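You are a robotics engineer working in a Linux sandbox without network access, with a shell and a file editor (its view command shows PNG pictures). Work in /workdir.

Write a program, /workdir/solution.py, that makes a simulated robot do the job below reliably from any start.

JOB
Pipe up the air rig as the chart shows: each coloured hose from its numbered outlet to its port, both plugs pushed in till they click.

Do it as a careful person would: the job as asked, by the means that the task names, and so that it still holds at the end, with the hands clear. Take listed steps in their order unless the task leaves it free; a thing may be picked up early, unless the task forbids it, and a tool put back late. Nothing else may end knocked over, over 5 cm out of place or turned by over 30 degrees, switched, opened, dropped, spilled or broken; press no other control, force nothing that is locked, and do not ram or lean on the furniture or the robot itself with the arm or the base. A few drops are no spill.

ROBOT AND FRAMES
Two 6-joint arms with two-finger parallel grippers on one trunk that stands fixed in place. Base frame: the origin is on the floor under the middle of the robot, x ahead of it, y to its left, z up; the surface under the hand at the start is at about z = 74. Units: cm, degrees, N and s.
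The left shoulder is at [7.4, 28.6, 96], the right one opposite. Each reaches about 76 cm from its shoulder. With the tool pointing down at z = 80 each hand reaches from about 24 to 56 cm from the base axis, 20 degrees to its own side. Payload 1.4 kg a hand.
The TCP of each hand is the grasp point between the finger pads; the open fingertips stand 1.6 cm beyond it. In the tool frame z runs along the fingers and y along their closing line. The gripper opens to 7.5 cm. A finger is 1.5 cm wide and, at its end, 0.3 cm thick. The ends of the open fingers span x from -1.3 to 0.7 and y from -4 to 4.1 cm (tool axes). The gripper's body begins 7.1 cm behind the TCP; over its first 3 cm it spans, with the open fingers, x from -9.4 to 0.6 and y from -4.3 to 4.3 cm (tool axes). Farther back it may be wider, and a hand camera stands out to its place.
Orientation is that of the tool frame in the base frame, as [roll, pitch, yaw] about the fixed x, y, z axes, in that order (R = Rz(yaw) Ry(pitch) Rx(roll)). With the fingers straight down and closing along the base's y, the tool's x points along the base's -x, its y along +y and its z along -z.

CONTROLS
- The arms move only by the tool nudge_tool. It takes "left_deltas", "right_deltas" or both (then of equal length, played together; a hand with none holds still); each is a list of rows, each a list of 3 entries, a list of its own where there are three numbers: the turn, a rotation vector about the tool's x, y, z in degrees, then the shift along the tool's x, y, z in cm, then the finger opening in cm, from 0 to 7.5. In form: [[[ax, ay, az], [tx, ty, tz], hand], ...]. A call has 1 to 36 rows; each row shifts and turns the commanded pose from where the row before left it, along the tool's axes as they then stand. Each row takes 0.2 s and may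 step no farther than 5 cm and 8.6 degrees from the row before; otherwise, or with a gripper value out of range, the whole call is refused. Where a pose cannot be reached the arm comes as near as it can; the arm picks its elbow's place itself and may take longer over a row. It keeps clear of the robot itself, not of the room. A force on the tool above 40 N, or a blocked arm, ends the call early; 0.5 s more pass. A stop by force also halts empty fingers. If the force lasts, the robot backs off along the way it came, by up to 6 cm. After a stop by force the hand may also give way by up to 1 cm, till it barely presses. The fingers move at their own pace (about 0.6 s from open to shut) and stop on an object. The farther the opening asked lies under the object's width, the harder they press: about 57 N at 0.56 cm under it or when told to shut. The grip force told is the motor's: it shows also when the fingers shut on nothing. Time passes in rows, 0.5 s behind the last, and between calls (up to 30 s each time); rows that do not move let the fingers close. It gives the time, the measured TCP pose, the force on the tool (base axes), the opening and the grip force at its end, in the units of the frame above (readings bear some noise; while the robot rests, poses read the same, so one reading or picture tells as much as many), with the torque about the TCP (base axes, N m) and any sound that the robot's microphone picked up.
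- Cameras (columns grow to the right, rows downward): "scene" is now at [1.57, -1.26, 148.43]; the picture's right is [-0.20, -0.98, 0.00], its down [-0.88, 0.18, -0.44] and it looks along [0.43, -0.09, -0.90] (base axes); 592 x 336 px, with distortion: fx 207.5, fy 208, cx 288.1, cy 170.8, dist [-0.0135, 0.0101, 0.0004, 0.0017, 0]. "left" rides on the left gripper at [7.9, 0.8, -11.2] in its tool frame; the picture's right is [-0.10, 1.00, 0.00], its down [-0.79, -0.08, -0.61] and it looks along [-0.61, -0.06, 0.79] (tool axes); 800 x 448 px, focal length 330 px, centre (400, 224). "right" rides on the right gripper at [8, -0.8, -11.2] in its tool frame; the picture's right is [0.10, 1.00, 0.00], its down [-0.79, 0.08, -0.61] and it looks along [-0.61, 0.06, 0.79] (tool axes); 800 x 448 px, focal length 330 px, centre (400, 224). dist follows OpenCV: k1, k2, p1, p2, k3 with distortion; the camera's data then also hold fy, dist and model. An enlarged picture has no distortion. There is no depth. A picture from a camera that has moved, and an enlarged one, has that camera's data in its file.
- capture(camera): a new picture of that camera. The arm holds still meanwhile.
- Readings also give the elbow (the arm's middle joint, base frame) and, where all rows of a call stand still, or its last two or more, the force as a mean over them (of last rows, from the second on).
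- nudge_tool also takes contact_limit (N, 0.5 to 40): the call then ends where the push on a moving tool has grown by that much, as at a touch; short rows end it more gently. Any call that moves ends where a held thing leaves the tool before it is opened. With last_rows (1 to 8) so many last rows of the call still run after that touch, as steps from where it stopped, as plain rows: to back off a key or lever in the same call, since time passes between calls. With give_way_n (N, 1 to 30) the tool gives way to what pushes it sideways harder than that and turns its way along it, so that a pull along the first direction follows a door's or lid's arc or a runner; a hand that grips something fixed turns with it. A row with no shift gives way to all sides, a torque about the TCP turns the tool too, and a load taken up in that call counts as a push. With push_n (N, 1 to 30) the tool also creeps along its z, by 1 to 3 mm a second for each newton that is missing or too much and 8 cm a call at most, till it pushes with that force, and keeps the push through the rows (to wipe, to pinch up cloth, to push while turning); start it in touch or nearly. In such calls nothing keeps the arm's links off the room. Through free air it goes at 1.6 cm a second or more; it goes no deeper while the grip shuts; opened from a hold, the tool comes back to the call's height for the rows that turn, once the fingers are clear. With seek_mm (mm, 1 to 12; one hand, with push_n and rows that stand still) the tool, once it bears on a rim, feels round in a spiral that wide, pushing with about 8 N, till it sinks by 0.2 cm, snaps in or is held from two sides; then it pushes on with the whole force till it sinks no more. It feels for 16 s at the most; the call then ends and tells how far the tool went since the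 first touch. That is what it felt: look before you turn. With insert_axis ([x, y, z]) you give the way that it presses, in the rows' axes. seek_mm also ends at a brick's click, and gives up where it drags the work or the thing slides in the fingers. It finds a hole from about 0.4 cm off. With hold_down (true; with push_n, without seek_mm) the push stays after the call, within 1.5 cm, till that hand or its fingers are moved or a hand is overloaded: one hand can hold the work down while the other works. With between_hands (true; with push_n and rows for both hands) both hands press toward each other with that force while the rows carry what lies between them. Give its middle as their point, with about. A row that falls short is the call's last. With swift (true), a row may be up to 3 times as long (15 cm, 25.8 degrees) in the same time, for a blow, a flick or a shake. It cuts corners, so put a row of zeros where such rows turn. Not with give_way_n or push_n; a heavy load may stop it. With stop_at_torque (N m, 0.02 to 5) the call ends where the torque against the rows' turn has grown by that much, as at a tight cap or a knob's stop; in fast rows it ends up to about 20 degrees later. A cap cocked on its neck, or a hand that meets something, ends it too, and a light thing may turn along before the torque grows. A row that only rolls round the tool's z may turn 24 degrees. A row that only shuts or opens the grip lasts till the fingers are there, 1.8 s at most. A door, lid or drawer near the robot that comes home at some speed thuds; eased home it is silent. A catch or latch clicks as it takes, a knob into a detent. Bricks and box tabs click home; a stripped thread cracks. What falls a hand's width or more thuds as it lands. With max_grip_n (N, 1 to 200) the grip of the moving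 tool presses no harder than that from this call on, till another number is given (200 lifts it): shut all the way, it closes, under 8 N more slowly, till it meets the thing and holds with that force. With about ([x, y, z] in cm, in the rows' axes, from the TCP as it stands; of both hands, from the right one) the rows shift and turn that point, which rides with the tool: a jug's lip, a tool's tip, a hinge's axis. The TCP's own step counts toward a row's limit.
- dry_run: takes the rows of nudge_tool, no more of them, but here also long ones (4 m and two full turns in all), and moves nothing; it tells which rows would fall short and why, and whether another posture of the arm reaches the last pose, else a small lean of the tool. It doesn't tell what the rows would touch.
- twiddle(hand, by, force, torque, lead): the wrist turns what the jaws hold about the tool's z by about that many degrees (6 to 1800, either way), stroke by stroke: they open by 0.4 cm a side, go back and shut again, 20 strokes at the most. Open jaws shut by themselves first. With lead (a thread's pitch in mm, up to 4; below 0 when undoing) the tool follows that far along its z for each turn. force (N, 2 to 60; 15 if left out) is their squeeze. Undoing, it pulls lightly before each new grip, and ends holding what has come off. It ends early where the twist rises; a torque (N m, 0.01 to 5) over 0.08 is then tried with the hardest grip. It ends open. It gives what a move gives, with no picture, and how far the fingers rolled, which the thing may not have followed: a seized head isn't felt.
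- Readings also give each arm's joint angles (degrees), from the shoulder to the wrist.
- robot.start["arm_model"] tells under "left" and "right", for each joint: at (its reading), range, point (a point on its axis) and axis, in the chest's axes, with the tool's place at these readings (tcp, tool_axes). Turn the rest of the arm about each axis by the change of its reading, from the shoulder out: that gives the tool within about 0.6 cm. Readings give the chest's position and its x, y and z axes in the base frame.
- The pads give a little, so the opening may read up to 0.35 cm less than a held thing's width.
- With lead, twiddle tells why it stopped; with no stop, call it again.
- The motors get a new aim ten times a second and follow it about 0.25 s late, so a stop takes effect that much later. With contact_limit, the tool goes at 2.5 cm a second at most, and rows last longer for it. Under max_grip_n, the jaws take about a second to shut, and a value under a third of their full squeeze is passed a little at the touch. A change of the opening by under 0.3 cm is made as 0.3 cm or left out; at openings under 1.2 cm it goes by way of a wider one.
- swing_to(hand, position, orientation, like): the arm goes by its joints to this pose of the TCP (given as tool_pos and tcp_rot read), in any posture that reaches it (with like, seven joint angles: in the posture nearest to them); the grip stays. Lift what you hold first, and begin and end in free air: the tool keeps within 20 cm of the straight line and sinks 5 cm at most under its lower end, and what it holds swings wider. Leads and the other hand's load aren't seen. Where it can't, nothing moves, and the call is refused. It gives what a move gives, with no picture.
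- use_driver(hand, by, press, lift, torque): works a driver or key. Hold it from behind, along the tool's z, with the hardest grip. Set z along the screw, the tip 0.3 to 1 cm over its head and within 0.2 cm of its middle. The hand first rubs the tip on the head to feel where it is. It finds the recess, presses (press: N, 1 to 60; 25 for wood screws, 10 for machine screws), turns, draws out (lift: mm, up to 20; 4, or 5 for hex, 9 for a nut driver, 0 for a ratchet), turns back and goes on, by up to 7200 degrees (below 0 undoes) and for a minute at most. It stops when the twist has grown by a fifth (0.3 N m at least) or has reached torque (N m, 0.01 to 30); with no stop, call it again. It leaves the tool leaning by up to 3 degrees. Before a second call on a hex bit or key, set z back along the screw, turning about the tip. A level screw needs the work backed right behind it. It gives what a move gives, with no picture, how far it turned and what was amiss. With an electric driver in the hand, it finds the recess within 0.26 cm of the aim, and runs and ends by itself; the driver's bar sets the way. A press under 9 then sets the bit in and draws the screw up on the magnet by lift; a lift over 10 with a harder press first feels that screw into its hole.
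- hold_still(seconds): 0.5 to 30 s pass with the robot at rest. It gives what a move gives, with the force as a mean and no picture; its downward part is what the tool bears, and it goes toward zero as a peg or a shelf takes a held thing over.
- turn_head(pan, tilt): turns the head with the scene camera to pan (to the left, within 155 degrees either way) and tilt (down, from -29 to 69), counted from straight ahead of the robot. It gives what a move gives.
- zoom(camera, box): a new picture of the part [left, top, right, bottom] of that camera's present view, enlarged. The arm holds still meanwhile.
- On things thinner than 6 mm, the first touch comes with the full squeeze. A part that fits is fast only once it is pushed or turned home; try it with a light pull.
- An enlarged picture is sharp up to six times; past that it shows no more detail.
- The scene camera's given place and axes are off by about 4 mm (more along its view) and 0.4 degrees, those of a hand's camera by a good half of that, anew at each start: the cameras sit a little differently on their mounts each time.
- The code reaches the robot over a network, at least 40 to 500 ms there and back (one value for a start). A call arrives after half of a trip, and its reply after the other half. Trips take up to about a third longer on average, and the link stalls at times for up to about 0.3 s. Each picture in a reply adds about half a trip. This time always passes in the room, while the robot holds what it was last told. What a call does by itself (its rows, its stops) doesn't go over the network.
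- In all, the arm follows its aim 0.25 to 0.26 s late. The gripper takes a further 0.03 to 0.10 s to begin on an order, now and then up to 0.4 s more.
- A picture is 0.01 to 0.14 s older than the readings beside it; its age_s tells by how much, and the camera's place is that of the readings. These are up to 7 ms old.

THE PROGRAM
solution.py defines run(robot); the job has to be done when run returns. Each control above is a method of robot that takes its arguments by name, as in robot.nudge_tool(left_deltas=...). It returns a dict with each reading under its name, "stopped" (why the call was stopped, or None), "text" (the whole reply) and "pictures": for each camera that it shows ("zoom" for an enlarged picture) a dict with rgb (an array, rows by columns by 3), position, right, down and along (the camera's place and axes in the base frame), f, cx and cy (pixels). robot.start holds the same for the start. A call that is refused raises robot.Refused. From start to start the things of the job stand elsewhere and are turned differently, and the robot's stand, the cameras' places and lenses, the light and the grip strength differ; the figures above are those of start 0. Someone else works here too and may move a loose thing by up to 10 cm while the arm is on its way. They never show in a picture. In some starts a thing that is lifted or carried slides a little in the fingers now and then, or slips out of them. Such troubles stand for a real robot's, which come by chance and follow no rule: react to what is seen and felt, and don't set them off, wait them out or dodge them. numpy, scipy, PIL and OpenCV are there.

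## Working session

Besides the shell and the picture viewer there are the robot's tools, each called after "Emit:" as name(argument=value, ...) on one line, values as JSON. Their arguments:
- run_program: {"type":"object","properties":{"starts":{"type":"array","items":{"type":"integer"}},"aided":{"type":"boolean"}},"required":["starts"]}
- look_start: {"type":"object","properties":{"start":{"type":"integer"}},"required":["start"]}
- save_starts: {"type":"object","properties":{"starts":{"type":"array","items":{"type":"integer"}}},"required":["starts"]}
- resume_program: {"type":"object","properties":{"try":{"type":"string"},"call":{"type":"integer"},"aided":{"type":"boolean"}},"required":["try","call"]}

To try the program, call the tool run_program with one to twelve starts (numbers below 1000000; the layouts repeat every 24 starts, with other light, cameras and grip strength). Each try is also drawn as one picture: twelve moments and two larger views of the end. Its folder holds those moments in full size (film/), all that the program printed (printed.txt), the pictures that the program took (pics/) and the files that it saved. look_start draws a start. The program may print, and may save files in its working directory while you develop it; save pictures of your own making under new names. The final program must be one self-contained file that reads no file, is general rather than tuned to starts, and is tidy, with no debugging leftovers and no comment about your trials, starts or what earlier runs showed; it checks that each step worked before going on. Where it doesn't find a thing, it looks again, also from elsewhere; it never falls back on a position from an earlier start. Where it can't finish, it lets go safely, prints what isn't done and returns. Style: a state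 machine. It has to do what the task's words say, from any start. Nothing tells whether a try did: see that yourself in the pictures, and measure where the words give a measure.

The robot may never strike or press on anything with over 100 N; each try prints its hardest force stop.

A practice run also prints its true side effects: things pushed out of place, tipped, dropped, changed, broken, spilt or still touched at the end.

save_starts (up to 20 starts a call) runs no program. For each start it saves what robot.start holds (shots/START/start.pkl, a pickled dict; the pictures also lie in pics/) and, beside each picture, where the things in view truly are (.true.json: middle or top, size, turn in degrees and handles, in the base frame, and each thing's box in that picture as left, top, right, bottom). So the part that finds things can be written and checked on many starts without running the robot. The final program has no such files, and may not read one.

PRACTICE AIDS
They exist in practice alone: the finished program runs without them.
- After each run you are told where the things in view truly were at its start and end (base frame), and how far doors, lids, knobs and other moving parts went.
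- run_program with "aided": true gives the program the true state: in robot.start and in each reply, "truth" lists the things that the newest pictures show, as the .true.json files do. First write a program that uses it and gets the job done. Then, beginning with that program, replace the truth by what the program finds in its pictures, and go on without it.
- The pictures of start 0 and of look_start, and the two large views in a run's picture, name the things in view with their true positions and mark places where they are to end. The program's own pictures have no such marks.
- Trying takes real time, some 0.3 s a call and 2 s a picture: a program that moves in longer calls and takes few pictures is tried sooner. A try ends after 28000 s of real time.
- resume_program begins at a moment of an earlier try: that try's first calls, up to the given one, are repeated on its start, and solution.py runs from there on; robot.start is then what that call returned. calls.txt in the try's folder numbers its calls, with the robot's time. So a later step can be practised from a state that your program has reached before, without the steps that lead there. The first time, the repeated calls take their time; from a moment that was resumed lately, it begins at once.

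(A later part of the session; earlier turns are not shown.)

```bash
cd /workdir; tail -75 runs/039_start24175/calls.txt | tr '\n' ';' | cut -c1-2200; echo; ls runs/039_start24175/pics | grep png | sort -n | tail -32 | tr '\n' ' '; echo; grep -v "^    " runs/038_start127/dbg.txt | tail -12 | cut -c1-170;  tail -14 runs/037_start8119/dbg.txt | cut -c1-170; cat dev/resume.py | head -40; cat dev/r.sh
```

```text
620 1082.9 s nudge_tool;621 1086.8 s nudge_tool;622 1090.3 s nudge_tool;623 1090.4 s zoom;624 1094.4 s nudge_tool;625 1096.4 s nudge_tool;626 1098.0 s nudge_tool;627 1101.6 s nudge_tool;628 1101.7 s zoom;629 1105.7 s nudge_tool;630 1107.7 s nudge_tool;631 1109.2 s nudge_tool;632 1112.1 s nudge_tool;633 1113.9 s nudge_tool;634 1114.7 s swing_to;635 1116.2 s nudge_tool;636 1118.1 s nudge_tool;637 1120.7 s nudge_tool;638 1120.7 s capture;639 1123.1 s nudge_tool;640 1123.1 s capture;641 1126.3 s nudge_tool;642 1126.4 s capture;643 1129.9 s nudge_tool;644 1130.7 s swing_to;645 1133.7 s nudge_tool;646 1133.8 s capture;647 1136.9 s nudge_tool;648 1137.0 s capture;649 1139.1 s nudge_tool;650 1139.2 s capture;651 1141.7 s nudge_tool;652 1141.8 s capture;653 1144.1 s nudge_tool;654 1144.2 s capture;655 1145.1 s swing_to;656 1148.1 s nudge_tool;657 1149.3 s nudge_tool;658 1150.9 s nudge_tool;659 1152.5 s nudge_tool;660 1154.1 s nudge_tool;661 1155.9 s nudge_tool;662 1158.7 s nudge_tool;663 1160.6 s nudge_tool;664 1163.9 s nudge_tool;665 1164.7 s swing_to;666 1165.8 s nudge_tool;667 1169.0 s nudge_tool;668 1169.8 s swing_to;669 1171.0 s nudge_tool;670 1173.8 s nudge_tool;671 1175.8 s nudge_tool;672 1177.8 s nudge_tool;673 1179.4 s nudge_tool;674 1181.2 s nudge_tool;675 1184.2 s nudge_tool;676 1184.2 s capture;677 1186.5 s nudge_tool;678 1186.6 s capture;679 1189.2 s nudge_tool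;680 1189.2 s capture;681 1191.5 s nudge_tool;682 1191.6 s capture;683 1194.8 s nudge_tool;684 1194.8 s capture;685 1198.0 s nudge_tool;686 1198.8 s swing_to;687 1202.2 s nudge_tool;688 1202.2 s capture;689 1205.4 s nudge_tool;690 1205.4 s capture;691 1207.8 s nudge_tool;692 1207.8 s capture;693 1210.3 s nudge_tool;694 1214.2 s nudge_tool;

618_left.png 620_left.png 622_left.png 626_right.png 638_zoom.png 651_right.png 653_right.png 655_right.png 658_left.png 660_left.png 663_left.png 665_left.png 667_left.png 671_right.png 681_zoom.png 686_zoom.png 697_right.png 699_right.png 701_right.png 705_left.png 707_left.png 709_left.png 711_left.png 713_left.png 736_left.png 738_left.png 740_left.png 742_left.png 744_left.png 748_right.png 750_right.png 752_right.png 
The yellow plug is home in SWING OVER
#17 call 618 t 1156 n=1 cpu 0.4 right green [ 46.28 -17.04] h-14 t15 HOSE -> (array([ 32.75, -30.16]), 23)
  settled 0.14 [-0.02  0.05  0.13]
#18 call 648 t 1208 n=2 cpu 0.0 right green [ 46.88 -16.94] h-24 t30  -> SWING HOME
  settled 0.20 [0.07 0.02 0.19]
  held [-0.53 -0.    1.37] pitch 0.6 score 0.38 hole [-0.02 -0.03] tip [-1.79 -0.11 -0.06]
The green plug is home in SWING HOME
#19 call 691 t 1289 n=1 cpu 0.0 right green [ 48.91 -20.42] h-31 t30  -> 5
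  settled 0.16 [ 0.09 -0.01  0.13]
  held [-0.35  0.02  1.27] pitch -0.2 score 0.38 hole [0.11 0.15] tip [-1.96 -0.36 -0.34]
The green plug is home in 5
All hoses are plugged in.
    F 21 [1.99 0.03 0.39] [-29.9  -5.5   1.3]  SNAP    -> [ 1.52 -0.19  0.11]
    -> [1.35 0.1  0.07]
    F 12 [1.74 0.06 0.22] [-22.2  -5.4   0.9]      -> [ 1.47 -0.08  0.11]
The green plug has clicked into SWING HOME
#14 call 609 t 1130 n=1 cpu 0.0 right green [ 47.78 -21.12] h-40 t30  -> 5
  settled 0.19 [ 0.06 -0.05  0.17]
  held [-0.5   0.    1.42] pitch -0.5 score 0.37 hole [0.09 0.14] tip [-1.82 -0.42 -0.49]
    poke 0 [ 0.29 -0.06  0.13] lead [0.32 0.4 ]
    F 12 [ 1.2  -0.08  0.28] [ 3.3 12.8  0.4]      -> [ 0.99 -0.28  0.13]
    F 21 [ 2.05 -0.23  0.26] [-21.6  -2.9   1.5]  SNAP    -> [ 1.6  -0.33  0.14]
    -> [1.23 0.16 0.09]
    F 12 [ 1.76 -0.1   0.15] [-21.   -8.5   0.9]      -> [ 1.55 -0.27  0.13]
The green plug has clicked into 5
All hoses are plugged in.

# ---- resume hook
_RUN, _K = open('/workdir/dev/resume.txt').read().split()
_D = pickle.load(open(f'/workdir/runs/{_RUN}/log.pkl', 'rb')); _L = [l for l in _D['log'] if l['k'] == int(_K) and l['tag'] == 'survey']
_rinit = _Robot.__init__
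def _ri(s, robot):
    _rinit(s, robot); s.start = dict(_D['start'], **{k: v for k, v in robot.start.items() if k != 'arm_model'})
    s.start['arm_model'] = _D['start']['arm_model']
_Robot.__init__ = _ri
def _find(s):
    for side, a in s.arms.items():
        l = [l for l in _L if l['side'] == side][-1]
        a.offset, a.mount, a.base, a.gains, a.adrift = l['offset'], l['mount'], l['base'], l['gains'], True
    s.rig.place = _L[-1]['rig']; s.calibrated = set(SIDES); s.clicked = set(_L[-1]['filled']); s.busy = s.arms[_L[-1]['side']]
    s.chart = {'blue': ('1', 'LID DOWN'), 'red': ('2', 'LID UP'), 'yellow': ('3', 'SWING OVER'), 'black': ('4', 'CLAMP SHUT'), 'green': ('5', 'SWING HOME')}
    s.clicked = set([l for l in _D['log'] if l['k'] == int(_K) + 1][0]['filled'])
    return s.survey
Job.find_rig = _find; Job.MOST_ROUNDS = 18
cd /workdir && echo "$1 $2" > dev/resume.txt && cat src/*.py dev/hook.py dev/resume.py | sed "s#open('/workdir/dev/resume.txt').read()#'$1 $2'#" > solution.py && grep "^#$2 " runs/$1/dbg.txt
```

View /workdir/runs/039_start24175/film.png

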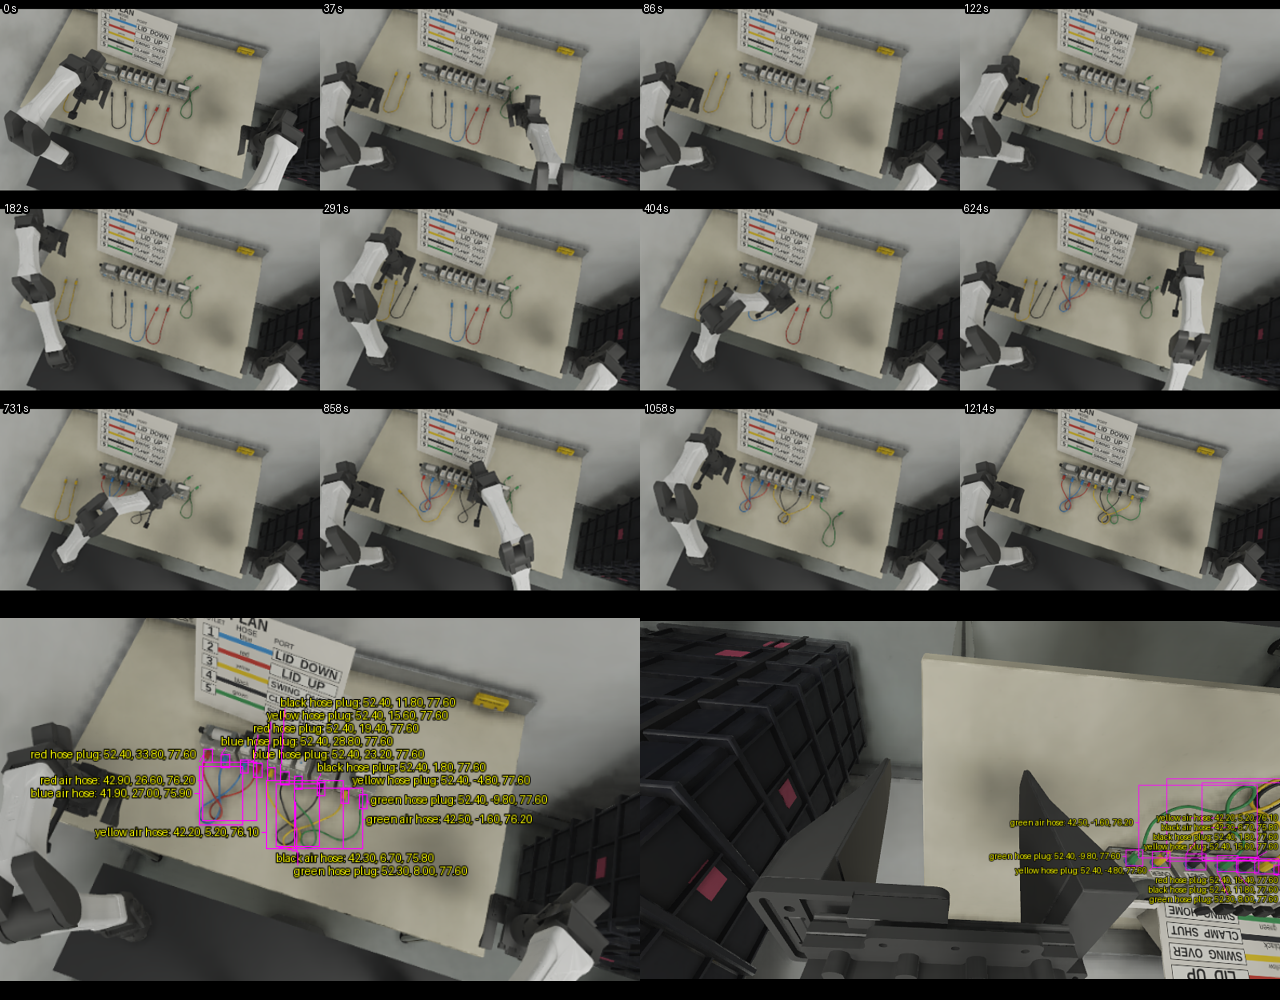

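```bash
cd /workdir; wc -l src/*.py; cat src/50_hand.py src/70_job.py
```

```text
   346 src/10_core.py
   212 src/20_rig.py
    82 src/25_chart.py
   172 src/30_plug.py
   327 src/40_bench.py
   154 src/50_hand.py
   263 src/60_plan.py
   425 src/70_job.py
  1981 total


# ---------------------------------------------------------------- handling

GRIP = np.array([-0.45, 0.0, 1.33])  # where the middle of a held sleeve lies, tool axes
FINGER_END = box((-0.7, 0.4), (0,), (1.55,))
PLUG_TILTS = (30.0, 35.0)  # the hand leans so much on a plug that is to go in
SHIFT_TILTS = (*PLUG_TILTS, 39.0, 10.0)  # and on one that is only to be laid elsewhere
HOSE_SQUEEZE = 4.0  # so lightly held, a hose slips before it pulls a plug out
SET_BACK = 0.15  # a sleeve is taken so far behind its middle, which keeps the fingers off the rig
TOUCH = -0.2  # aimed so low, the fingertips rest lightly on the bench
HOVER = 5.5  # and from so high, the hand has a last look
DROOP = 0.13  # a held plug's tip is aimed so much above the middle of a socket
CARRY = TABLE + 9.5
DRAG = TABLE + 5.5  # a hose is drawn along at this height
NEAR_EDGE = -27.0  # nothing is laid down farther in front of the rig
LANE = -8.0  # the hand crosses the bench at least this far in front of the rig
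KEEP_OUT = RIG_PARTS + [box((12, 40), (-26, 32), (-4, 30))]  # with the chart, rig axes
HAND_ZOOM = (290, 140, 510, 263)  # the part of a picture with the held plug and the socket ahead of it


def grip_pose(place, heading, tilt, gap=0.0):
    """The pose in which the fingers stand on both sides of a place, with a gap above the bench."""
    axes = hand_axes(heading, tilt)
    x, y, _ = place - axes @ GRIP
    return np.array([x, y, TABLE + gap - (FINGER_END @ axes[2]).min()]), axes


def plug_pose(arm, plug, place, heading, tilt, gap):
    """The same for a plug that may be raised or aslant; the hand follows its slant as far as the arm allows."""
    slant = plug.pitch * np.cos(np.radians(heading - plug.heading))
    poses = [grip_pose(place, heading, np.clip(tilt + share * slant, 0, max(SHIFT_TILTS))) for share in (1, 0.5, 0)]
    tcp, axes = next(filter(arm.reaches, poses), poses[-1])
    return tcp + (gap + max(plug.place[2] - (tcp + axes @ GRIP)[2], 0)) * UP, axes


def shifted(pose, by):
    return pose[0] + by, pose[1]


def hand_points(opening):
    """Points all over the gripper and its camera, tool axes."""
    parts = gripper_parts(opening) + [box((0, 9.8), (-3, 3), (-15, -9.8))]
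    shares = np.linspace(0, 1, 7)[:, None]
    return np.vstack([a + shares * (b - a) for part in parts for a, b in itertools.combinations(part, 2)])


HAND_POINTS = hand_points(2.6)


def hand_fits(rig, pose, margin=0.3):
    """Whether the hand in this pose is clear of the rig, the chart and the robot's stand."""
    points = pose[0] + HAND_POINTS @ pose[1].T
    local = rig.local(points)
    for part in KEEP_OUT:
        if ((local > part.min(axis=0) - margin) & (local < part.max(axis=0) + margin)).all(axis=1).any():
            return False
    return not ((points[:, 0] < 15.7 + 2 * margin) & (points[:, 2] < 92)).any()


def can_take(arm, rig, place, heading, tilt):
    pose = grip_pose(place, heading, tilt)
    return arm.reaches(pose) and hand_fits(rig, pose)


def straddle(bench, room, place, heading, radius):
    """How the fingertips best come down on both sides of a thing: their middle, their opening and their clearance."""
    gaps, half = np.arange(0.85, -0.2, -0.1), 0.17
    sides = []
    for side in (1, -1):
        marks = box((-1.3, -0.5, 0.3), side * (radius + gaps + half), (0,)) @ frame(heading).T
        clear = np.minimum(room[bench.cells(place + marks)].reshape(3, -1).min(axis=0) - half, gaps)
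        sides.append((radius + gaps[clear.argmax()], clear.max()))
    (left, right), clearances = np.transpose(sides)
    return place + (left - right) / 2 * level(heading + 90), max(left + right, 1.3), clearances.min()


def straddle_plug(bench, room, plug, heading):
    """The same for a plug's sleeve, which is wider between fingers that stand askew to it."""
    skew = np.radians(heading - plug.heading)
    radius = (SLEEVE_RADIUS + 0.5 * abs(np.sin(skew))) / abs(np.cos(skew))
    return straddle(bench, room, plug.point(-SET_BACK), heading, radius)


def within_reach(arm, pose):
    """This pose, or the nearest one that the arm reaches: toward its shoulder, or with the hand turned."""
    inward = unit((arm.chain.points[0] - pose[0]) * [1, 1, 0])
    changes = itertools.product(range(20), (0, -10, 10, -30, 30, -60, 60))
    for step, swing in sorted(changes, key=lambda change: change[0] + abs(change[1])):
        near = pose[0] + step * inward, turn(swing * UP) @ pose[1]
        if arm.reaches(near, elbow=28):
            return near
    raise Trouble("a pose is out of reach")


def route(arm, rig, start, end, height=None):
    """The poses from one to another: up, back to the lane in front of the rig, along it, in and down."""
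    legs = []
    for place, axes in (start, end):
        depth = rig.local(place)[0]
        high = np.array([place[0], place[1], max(place[2], height or (CARRY if depth < -1 else CARRY + 4.5))])
        legs.append([within_reach(arm, (spot, axes)) for spot in (high, high - max(depth - LANE, 0) * rig.axes[:, 0])])
    poses = [start] + legs[0] + legs[1][::-1] + [end]
    return [b for a, b in zip(poses, poses[1:])
            if b is end or np.linalg.norm(a[0] - b[0]) > 0.3 or not np.allclose(a[1], b[1])]


def placing(held, place, axes):
    """The tool's pose that brings a held plug (given in tool axes) to a place, with these axes."""
    tool = axes @ held.axes.T
    return place - tool @ held.place, tool


def fit_held(view, held, doubt):
    """The pose of the plug between the fingers, in tool axes. Its height in them is known to within the doubt."""
    place, tool = view.tool
    guess = HeldPlug(held.colour, place + tool @ held.place, tool @ held.axes)
    edges, found = Edges(view, guess, 0.04), []
    for up in doubt * np.arange(-1, 4):
        changes = np.array(list(itertools.product(np.arange(-1.6, 1.2, 0.05), [0], [up], range(-15, 20), [0])))
        places, axes = guess.varied(changes)
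        scores = edges.scores(places, axes) - 0.02 * ((changes / [1.0, 1, 0.5, 10, 1]) ** 2).sum(axis=1)
        found.append(HeldPlug(held.colour, places[scores.argmax()], axes[scores.argmax()], scores.max()))
    plug = fit_plug([view], max(found, key=lambda plug: plug.score), [0.4, 0.05, doubt, 1.5, 0.8], (0.04, 0.03, 0.025))
    return Plug(held.colour, (plug.place - place) @ tool, tool.T @ plug.axes, plug.score)


def find_hole(view, rig, name, held):
    """The middle of a socket as this view places it, seen between the fingers and over the held plug."""
    cell, half, reach = 0.02, 1.1, 0.6
    shown = np.ones(view.rgb.shape[:2], np.float32)
    for part in gripper_parts(view.opening - 0.1):
        paint(shown, view, view.tool[0] + part @ view.tool[1].T, 0, 3)
    place, tool = view.tool
    hide_plug(shown, view, Plug(held.colour, place + tool @ held.place, tool @ held.axes), 0, 0.1)
    patch, shown = rig.face_patch(view, name, half + reach, cell), rig.face_patch(view, name, half + reach, cell, shown)
    if patch is None:
        return None, 0.0
    radius = np.hypot(*np.mgrid[-55:56, -55:56]) * cell
    hole = np.interp(radius, [0.33, 0.39, 0.47], [0, 0.7, 1])
    ring = np.interp(radius, [0.72, 0.78, 0.97, 1.03], [0, 1, 1, 0])
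    layers = [(patch.mean(axis=2), hole, radius < 0.7), (blueness(patch), ring, (radius > 0.5) & (radius < half))]
    score = 0
    for picture, pattern, window in layers:
        def total(a, b):
            return cv2.matchTemplate(np.float32(shown * a), np.float32(window * b), cv2.TM_CCORR)
        count, of_picture, of_pattern = total(1, 1) + 1, total(picture, 1), total(1, pattern)
        spread = (total(picture ** 2, 1) - of_picture ** 2 / count) * (total(1, pattern ** 2) - of_pattern ** 2 / count)
        score += (total(picture, pattern) - of_picture * of_pattern / count) / np.sqrt(np.maximum(spread, 1.0)) / 2
    peak = peak_of(score)
    if peak is None:
        return None, 0.0
    left, up = (peak - (len(score) - 1) / 2) * cell
    return rig.point([0, left + rig.SOCKETS[name], up]), score.max()


# ---------------------------------------------------------------- the job

class Job:
    """The state machine: each state is a method that gives the next one.

    find_rig > read_chart > survey > choose, and from there one of
        take_plug > draw_back > carry > align > push > seat > check > let_go > survey
        take_plug > draw_back > lay > let_go > survey
        take_hose > draw_clear > lay > let_go > survey
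    until survey finds nothing left to do: finish > report.
    withdraw, put_back, retake and recover deal with steps that did not work.
    """
    MOST_ROUNDS = 70  # moves and recoveries in all
    AIMS = ((0, 0), (0, 0), (0, 0), (0, 0.2), (0, -0.2), (0.2, 0), (-0.2, 0))  # left and up, try by try at a socket
    # y (to the arm's own side), x, z and tilt of the hand's looks for the rig, and of those in reserve
    SEARCH = ((38, 42, 94, 10), (18, 42, 94, 15), (14, 27, 94, 5), (0, 40, 89, 28))
    WIDER_SEARCH = ((25, 30, 98, 25), (5, 30, 98, 25), (-5, 28, 92, 20), (12, 36, 90, 35))
    STATIONS = ((-2, 38), (-12, 22), (-26, 24), (-26, -2), (-12, 2), (-12, -18), (-26, -26), (-2, -38))  # rig axes
    SIDESTEPS = ((0, 0), (-3, 9), (-3, -9))  # from the stations, survey by survey while no move is found

    def __init__(self, robot):
        self.robot = robot
        left, right = Arm(robot, "left"), Arm(robot, "right")
        left.other, right.other = right, left
        self.arms = {"left": left, "right": right}
        self.rig = Rig(self.arms)
        self.calibrated = set()
        self.chart = {}  # the two sockets of each colour
        self.filled = {}  # the colour in each socket that has its plug
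        self.clicked = set()
        self.lead = np.zeros(2)  # how far left and up a stroke at the socket has to be aimed
        self.doubts = Counter()  # how often the plug in a socket was let go without a click, or taken hold of again
        self.setbacks = Setbacks()
        self.rounds = self.tries = self.blanks = 0
        self.busy = None  # the arm that is over the bench
        self.bench = self.move = self.held = self.hole = self.sight = None

    def run(self):
        state = self.find_rig
        while state:
            try:
                state = state()
            except (Trouble, ValueError, self.robot.Refused) as trouble:
                print("Trouble:", trouble)
                state = self.recover

    # ---- getting about

    def travel(self, arm, pose, opening=None, height=None):
        arm.move(*([pose] if self.rig.place is None else route(arm, self.rig, arm.pose, pose, height)), opening=opening)

    def park(self, arm):
        self.travel(arm, (np.array([24.0, 44.0 * SIDES[arm.side], 95.0]), hand_axes(0, 5)), 7.5)

    def go(self, arm, pose, opening=None):
        """Brings an arm to a pose, once the other one is out of the way."""
        if self.busy is arm.other:
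            self.park(arm.other)
        self.busy = arm
        self.travel(arm, pose, opening)

    def look_from(self, arm, place, heading, tilt):
        self.go(arm, within_reach(arm, (np.array(place, float), hand_axes(heading, tilt))), 7.5)
        return arm.look()

    # ---- finding things

    def find_rig(self):
        """Finds the rig with each hand's camera and calibrates that arm on it."""
        for arm in self.arms.values():
            self.park(arm)
        for side in sorted(set(SIDES) - self.calibrated):
            arm, sign, views, first = self.arms[side], SIDES[side], [], None
            for search in (self.SEARCH, self.WIDER_SEARCH):
                if first is None:
                    views += [self.look_from(arm, (x, y * sign, z), 0, tilt) for y, x, z, tilt in search]
                    views[0].balance()
                    first = next(filter(self.rig.find, sorted(views, key=lambda view: -len(ring_blobs(view)))), None)
            if first is None:
                print("The", side, "hand's camera does not find the rig.")
                return self.finish
            self.rig.measure_fingertips(views)
            for view in sorted(views, key=lambda view: np.linalg.norm(view.q - first.q))[1:]:
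                self.rig.add(view, reach=1.5)
            for y, heading, tilt in ((20, -30, 30), (-3, 15, 25), (10, 0, 30)):
                place = self.rig.place[0] - 11, y * sign, 87 if heading else 84
                self.rig.add(self.look_from(arm, place, heading * sign, tilt), reach=1.5)
            self.calibrated.add(side)
        return self.read_chart

    def read_chart(self):
        """Looks at the chart until each of its rows has been read the same from two places."""
        votes = Counter()
        for back, height, tilt in ((-7, 104, 46), (-12, 107, 42), (-4, 102, 50)):
            for side, across, heading in (("right", -2, 8), ("left", 9, -8), ("left", 15, -15), ("right", -8, 12)):
                x, y, _ = self.rig.point([back, across, 0])
                votes.update(chart_rows(self.look_from(self.arms[side], (x, y, height), heading, tilt), self.rig))
                rows = sorted(row for row, count in votes.most_common(len(OUTLETS)) if count >= 2)
                if len({entry for row in rows for entry in row}) == 3 * len(OUTLETS):
                    self.chart = {colour: (outlet, port) for outlet, colour, port in rows}
                    return self.survey
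        print("The chart cannot be read.")
        return self.finish

    def survey(self):
        """Looks over the bench and the sockets."""
        stations = [self.rig.point([u, v, 0]) for u, v in np.add(self.STATIONS, self.SIDESTEPS[self.blanks])]
        views = []
        for arm in sorted(self.arms.values(), key=lambda arm: arm is not self.busy):
            own = [place for place in stations if (place[1] > 0) == (arm.side == "left")]
            for x, y, _ in sorted(own, key=lambda place: abs(place[1]), reverse=arm is not self.busy):
                place = np.array([max(x, 25), y, 94])
                tilt = next((tilt for tilt in (0, 5, 10) if arm.reaches((place, hand_axes(0, tilt)))), 15)
                views.append(self.look_from(arm, place, 0, tilt))
                label_view(views[-1], self.rig)
        self.filled = {}
        for colour, names in self.chart.items():
            for name in names:
                shown = plug_shown(views, self.rig, name, colour)
                if name in self.clicked and shown is not False or shown and self.doubts[name] > 2:
                    self.filled[name] = colour
                elif shown and self.doubts[name]:
                    return self.plan_retake(name, colour)
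        loose = Counter(colour for colour, names in self.chart.items() for name in names if name not in self.filled)
        if not loose:
            proud = [name for name in proud_plugs(views, self.rig, self.filled) if self.doubts[name] < 2]
            return self.plan_retake(proud[0], self.filled[proud[0]]) if proud else self.finish
        self.bench = Bench(self.rig, views, loose, self.filled)
        self.bench.guess_hidden(loose, self.filled)
        return self.choose

    def choose(self):
        """Plans the next move. Where there is none, it forgets what has failed and looks again from elsewhere."""
        self.rounds += 1
        if self.rounds > self.MOST_ROUNDS:
            return self.finish
        self.move = Planner(self.rig, self.bench, self.chart, self.filled, self.setbacks).next_move()
        if self.move:
            self.blanks = 0
            return self.take_hose if self.move.grasp.by_hose else self.take_plug
        if self.blanks + 1 == len(self.SIDESTEPS):
            return self.finish
        self.blanks += 1
        self.setbacks = Setbacks()
        return self.survey

    # ---- taking and laying down

    def hover(self, pose, hint=None):
        """Looks from just above a grasp; gives what that view shows of the bench."""
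        arm, plug = self.move[:2]
        arm.adrift = True
        self.go(arm, within_reach(arm, pose), 3.0)
        view = arm.look()
        label_view(view, self.rig)
        return Bench(self.rig, [view], {plug.colour: 2}, self.filled, hint)

    def shut_on(self, pose, opening, narrowest, widest):
        """Goes down to a pose and shuts the fingers there on something of such a width."""
        arm = self.move.arm
        if not hand_fits(self.rig, pose, margin=-0.1):
            raise Trouble("the hand has no room")
        arm.move(shifted(pose, 1.9 * UP), opening=opening)
        arm.settle(shifted(pose, 1.7 * UP), GRIP, 0.15, 3)
        arm.move(shifted(pose, 0.2 * UP), step=0.6)
        arm.settle(pose, GRIP, 0.15, 2)
        arm.play([], 0.0, still=5)
        if not narrowest < arm.width < widest:
            raise Trouble("the fingers shut on %.1f cm" % arm.width)

    def grip_plug(self, plug, pose, opening):
        """Takes a plug by its sleeve, and notes how it sits in the fingers."""
        self.shut_on(pose, opening, 1.0, 1.4)
        tool = self.move.arm.pose[1]
        along = unit(tool.T @ plug.axes[:, 0] * [1, 0, 1])
        left = np.array([0, np.sign(tool[:, 1] @ plug.axes[:, 1]), 0])
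        self.held = Plug(plug.colour, GRIP + SET_BACK * along, np.c_[along, left, np.cross(along, left)])
        self.tries, self.lead = 0, np.zeros(2)

    def take_plug(self):
        """Looks at the plug once more from close by, and takes it where it lies now."""
        arm, plug, grasp = self.move[:3]
        swing = grasp.heading - plug.heading
        self.setbacks.places.append(grasp.place)
        for _ in range(2):
            expected = plug
            bench = self.hover(plug_pose(arm, plug, plug.place, plug.heading + swing, grasp.tilt, HOVER), plug)
            plug = min(bench.plugs, key=lambda plug: np.linalg.norm(plug.place - expected.place), default=None)
            moved = np.linalg.norm(plug.place - expected.place) if plug else np.inf
            if moved > 2.5 or abs(wrap(plug.heading - expected.heading)) > 35:
                raise Trouble("the plug is not where it was")
            if moved < 1.2:
                break
        heading = plug.heading + swing
        place, opening, _ = straddle_plug(bench, bench.room(plug, bench.hose_at(plug)), plug, heading)
        self.grip_plug(plug, plug_pose(arm, plug, place, heading, grasp.tilt, TOUCH), opening)
        return self.draw_back

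    def check_grip(self):
        if self.move.arm.width < 0.8:
            raise Trouble("the plug has left the fingers")

    def draw_back(self):
        """Draws the plug back before it is lifted, so that its nose does not take another hose along."""
        arm = self.move.arm
        back = -level(heading_of(arm.pose[1] @ self.held.axes[:, 0]))
        for distance in (4, 3, 2):
            pose = shifted(arm.pose, distance * back + 0.7 * UP)
            if arm.reaches(pose) and hand_fits(self.rig, pose):
                arm.move(pose, step=1.0)
                break
        self.check_grip()
        self.setbacks.places.pop()
        return self.carry if self.move.socket else self.lay

    def take_hose(self):
        """Looks at the hose once more from close by, and takes it with a light grip."""
        plug, grasp = self.move[1:3]
        self.setbacks.places.append(grasp.place)
        bench = self.hover(grip_pose(*grasp[:3], HOVER))
        stretch = bench.stretch_at(plug.colour, grasp.place, grasp.heading)
        if stretch is None or abs(wrap(stretch[1] - grasp.heading)) > 35:
            raise Trouble("the hose is not where it was")
        place, heading, cells = stretch
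        place, opening, _ = straddle(bench, bench.room(passed=cells), place, heading, HOSE_RADIUS + 0.15)
        self.shut_on(grip_pose(place, heading, grasp.tilt, TOUCH), opening, 0.12, 0.7)
        self.move.arm.play([], max_grip_n=HOSE_SQUEEZE)
        self.held = plug
        self.setbacks.drags[plug.colour] += 1
        self.setbacks.snagged.discard(plug.colour)
        return self.draw_clear

    def draw_clear(self):
        """Draws a hose that lies beside the rig outward, so that its plugs do not catch on the rig's corner."""
        arm = self.move.arm
        depth, across, _ = self.rig.local(arm.pose[0])
        if depth > -4:
            outward = np.sign(across) * 8 * self.rig.axes[:, 1] - 2 * self.rig.axes[:, 0]
            arm.move(shifted(arm.pose, 2 * UP), within_reach(arm, shifted(arm.pose, 2 * UP + outward)), step=1.5)
        return self.lay

    def lay(self):
        """Lays what is held on its spot."""
        arm, _, grasp, _, spot = self.move
        pose = grip_pose(*spot, grasp.tilt, 0.3)
        self.travel(arm, shifted(pose, 2.5 * UP), height=DRAG if grasp.by_hose else None)
        arm.move(pose, step=0.7)
        return self.let_go

    def put_back(self):
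        """Gives up a plug for now: it goes back to where it lay."""
        self.hole = None
        self.setbacks.places.append(self.move.grasp.place)
        self.move = self.move._replace(socket=None, spot=self.move.grasp[:2])
        return self.lay

    def let_go(self):
        """Opens the fingers and lifts the hand clear."""
        arm = self.busy
        if self.hole is not None and self.move.socket not in self.clicked:
            self.doubts[self.move.socket] += 1
        self.held = self.hole = None
        arm.play([], max(2.6, arm.opening), still=4, max_grip_n=200)
        arm.move(within_reach(arm, shifted(arm.pose, 5 * UP)), step=1.5)
        return self.survey if self.chart else self.find_rig

    # ---- plugging in

    def entry(self, depth):
        """The hand's pose with the held plug's tip so deep in the socket."""
        return placing(self.held, self.hole + (depth - TIP) * self.rig.axes[:, 0], self.rig.axes)

    def tip(self):
        """Where the held plug's tip is from the socket's mouth: inward, to the left and up."""
        place, tool = self.move.arm.pose
        return (place + tool @ self.held.point(TIP) - self.hole) @ self.rig.axes

    def press(self, force, rows, still=3):
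        """Pushes the held plug along the socket's axis, building the force up over some rows; says if it clicked."""
        arm = self.move.arm
        arm.anchor()
        before = arm.command
        target = arm.joints_for(self.entry(max(self.tip()[0], 0) + 0.15 * np.sign(force)))
        command = target + np.clip((target - arm.q) / 0.3, -1, 1) * arm.lag(target)
        command += arm.strain(target, self.held.place, force * self.rig.axes[:, 0])
        arm.play([before + (command - before) * (k + 1) / rows for k in range(rows)], still=still)
        self.check_grip()
        return "snap" in arm.reply["text"]

    def shove(self, force, rows):
        """Presses and slackens again; says if the plug clicked."""
        arm = self.move.arm
        clicked = self.press(force, rows)
        arm.play([arm.q])
        return clicked or "snap" in arm.reply["text"]

    def stroke(self, depth, force=0.0):
        """Runs the tip along the socket's axis to a depth; gives how far beside its aim it ended."""
        arm, aim = self.move.arm, np.add(self.AIMS[self.tries], (0, DROOP))
        start, end = (shifted(self.entry(d), self.rig.axes[:, 1:] @ (aim + self.lead)) for d in (depth - 1.5, depth))
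        arm.stroke(start, end, arm.strain(arm.q, self.held.place, force * self.rig.axes[:, 0]))
        return self.tip()[1:] - aim

    def carry(self):
        """Brings the held plug before its socket."""
        hole = self.rig.socket(self.move.socket)
        self.clicked.discard(self.move.socket)
        self.travel(self.move.arm, placing(self.held, hole - (TIP + 3.0) * self.rig.axes[:, 0], self.rig.axes))
        self.hole = hole
        return self.align

    def align(self):
        """Stops the plug's tip before its socket, and sees how the two stand to each other."""
        arm = self.move.arm
        self.check_grip()
        if self.tries >= len(self.AIMS):
            return self.put_back
        miss = self.stroke(-1.5)
        if self.tries == 0:
            self.lead -= miss
        if np.linalg.norm(self.lead) > 1.1:
            print("The", self.held.colour, "hose is caught on something.")
            self.setbacks.snagged.add(self.held.colour)
            return self.put_back
        view = arm.look(HAND_ZOOM)
        self.held = fit_held(view, self.held, 0.03 if self.tries else 0.22)
        if self.held.score < 0.28 or not hand_fits(self.rig, self.entry(1.4), margin=-0.8):
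            return self.put_back
        seen, score = find_hole(view, self.rig, self.move.socket, self.held)
        self.hole = seen if score > 0.6 else self.hole
        self.sight = unit(self.held.point(TIP) - (view.position - view.tool[0]) @ view.tool[1])
        return self.push

    def push(self):
        """Feels the tip into the socket. Where it meets the rim instead, that tells how far from the camera it is."""
        miss, touch = self.stroke(0.3, 3), self.tip()[0]
        if self.shove(12, 4):
            return self.check
        if self.tip()[0] > touch + 0.15:
            return self.seat
        self.lead -= miss
        self.held.place = self.held.place - self.sight * np.clip(touch, -0.6, 0.6) / (self.sight @ self.held.axes[:, 0])
        self.tries += 1
        return self.align

    def seat(self):
        """Pushes a plug that has found its socket home. Where it binds, the hand rocks it about its tip."""
        for force, rock in ((21, 0), (22, 3), (23, 3), (23, -9)):
            axes = self.held.axes @ turn([0, rock, 0])
            self.held = Plug(self.held.colour, self.held.point(TIP) - TIP * axes[:, 0], axes)
            if self.shove(force, 8) or self.move.socket in self.clicked:
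                return self.check
        return self.withdraw

    def check(self):
        """Tries the plug that has clicked with a light pull, and presses it up again."""
        depth = self.tip()[0]
        self.shove(-4, 3)
        if self.tip()[0] < depth - 0.7:
            return self.withdraw
        self.shove(12, 3)
        self.clicked.add(self.move.socket)
        self.setbacks.drags[self.held.colour] = 0
        print("The", self.held.colour, "plug is home in", self.move.socket)
        return self.let_go

    def withdraw(self):
        """Draws the plug back from its socket for another try; one that sticks stays there for now."""
        self.tries += 1
        self.clicked.discard(self.move.socket)
        self.move.arm.move(self.entry(-2.0), step=0.8)
        if self.tip()[0] > 0:
            return self.let_go
        return self.align if self.tries < 2 else self.put_back

    def plan_retake(self, name, colour):
        self.rounds += 1
        self.doubts[name] += 1
        plug = seated_plug(self.rig, name, colour)
        grasp = Grasp(plug.point(-12), plug.heading, PLUG_TILTS[0], False)
        self.move = Move(arms_for(self.rig, name)[0], plug, grasp, name, None)
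        return self.retake

    def retake(self):
        """Takes hold again of a plug that sits in its socket but is not home."""
        arm, plug, _, name, _ = self.move
        pose = socket_pose(self.rig, name)
        arm.adrift = True
        self.go(arm, shifted(pose, 3.5 * UP), 2.6)
        self.grip_plug(plug, pose, 2.6)
        self.hole = arm.pose[0] + arm.pose[1] @ self.held.point(SEATED)
        return self.seat

    # ---- ending

    def recover(self):
        """After trouble: puts a held plug back where it lay, or lets go, and then looks again."""
        self.rounds += 1
        if self.rounds > self.MOST_ROUNDS + 6:
            return self.report
        for arm in self.arms.values():
            arm.adrift = True
        if self.busy is None:
            return self.find_rig
        if self.held and self.busy.width > 0.8 and (self.hole is None or self.tip()[0] < -0.5):
            if self.move.socket or self.move.spot[0] is not self.move.grasp.place:
                return self.put_back
        return self.let_go

    def finish(self):
        """Takes both hands away from the rig."""
        self.rounds = max(self.rounds, self.MOST_ROUNDS)
        for arm in self.arms.values():
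            self.park(arm)
        return self.report

    def report(self):
        missing = [name for name in Rig.SOCKETS if name not in self.clicked or name not in self.filled]
        print("Not done: no plug is home in " + ", ".join(missing) if missing else "All hoses are plugged in.")


def run(robot):
    Job(robot).run()
```

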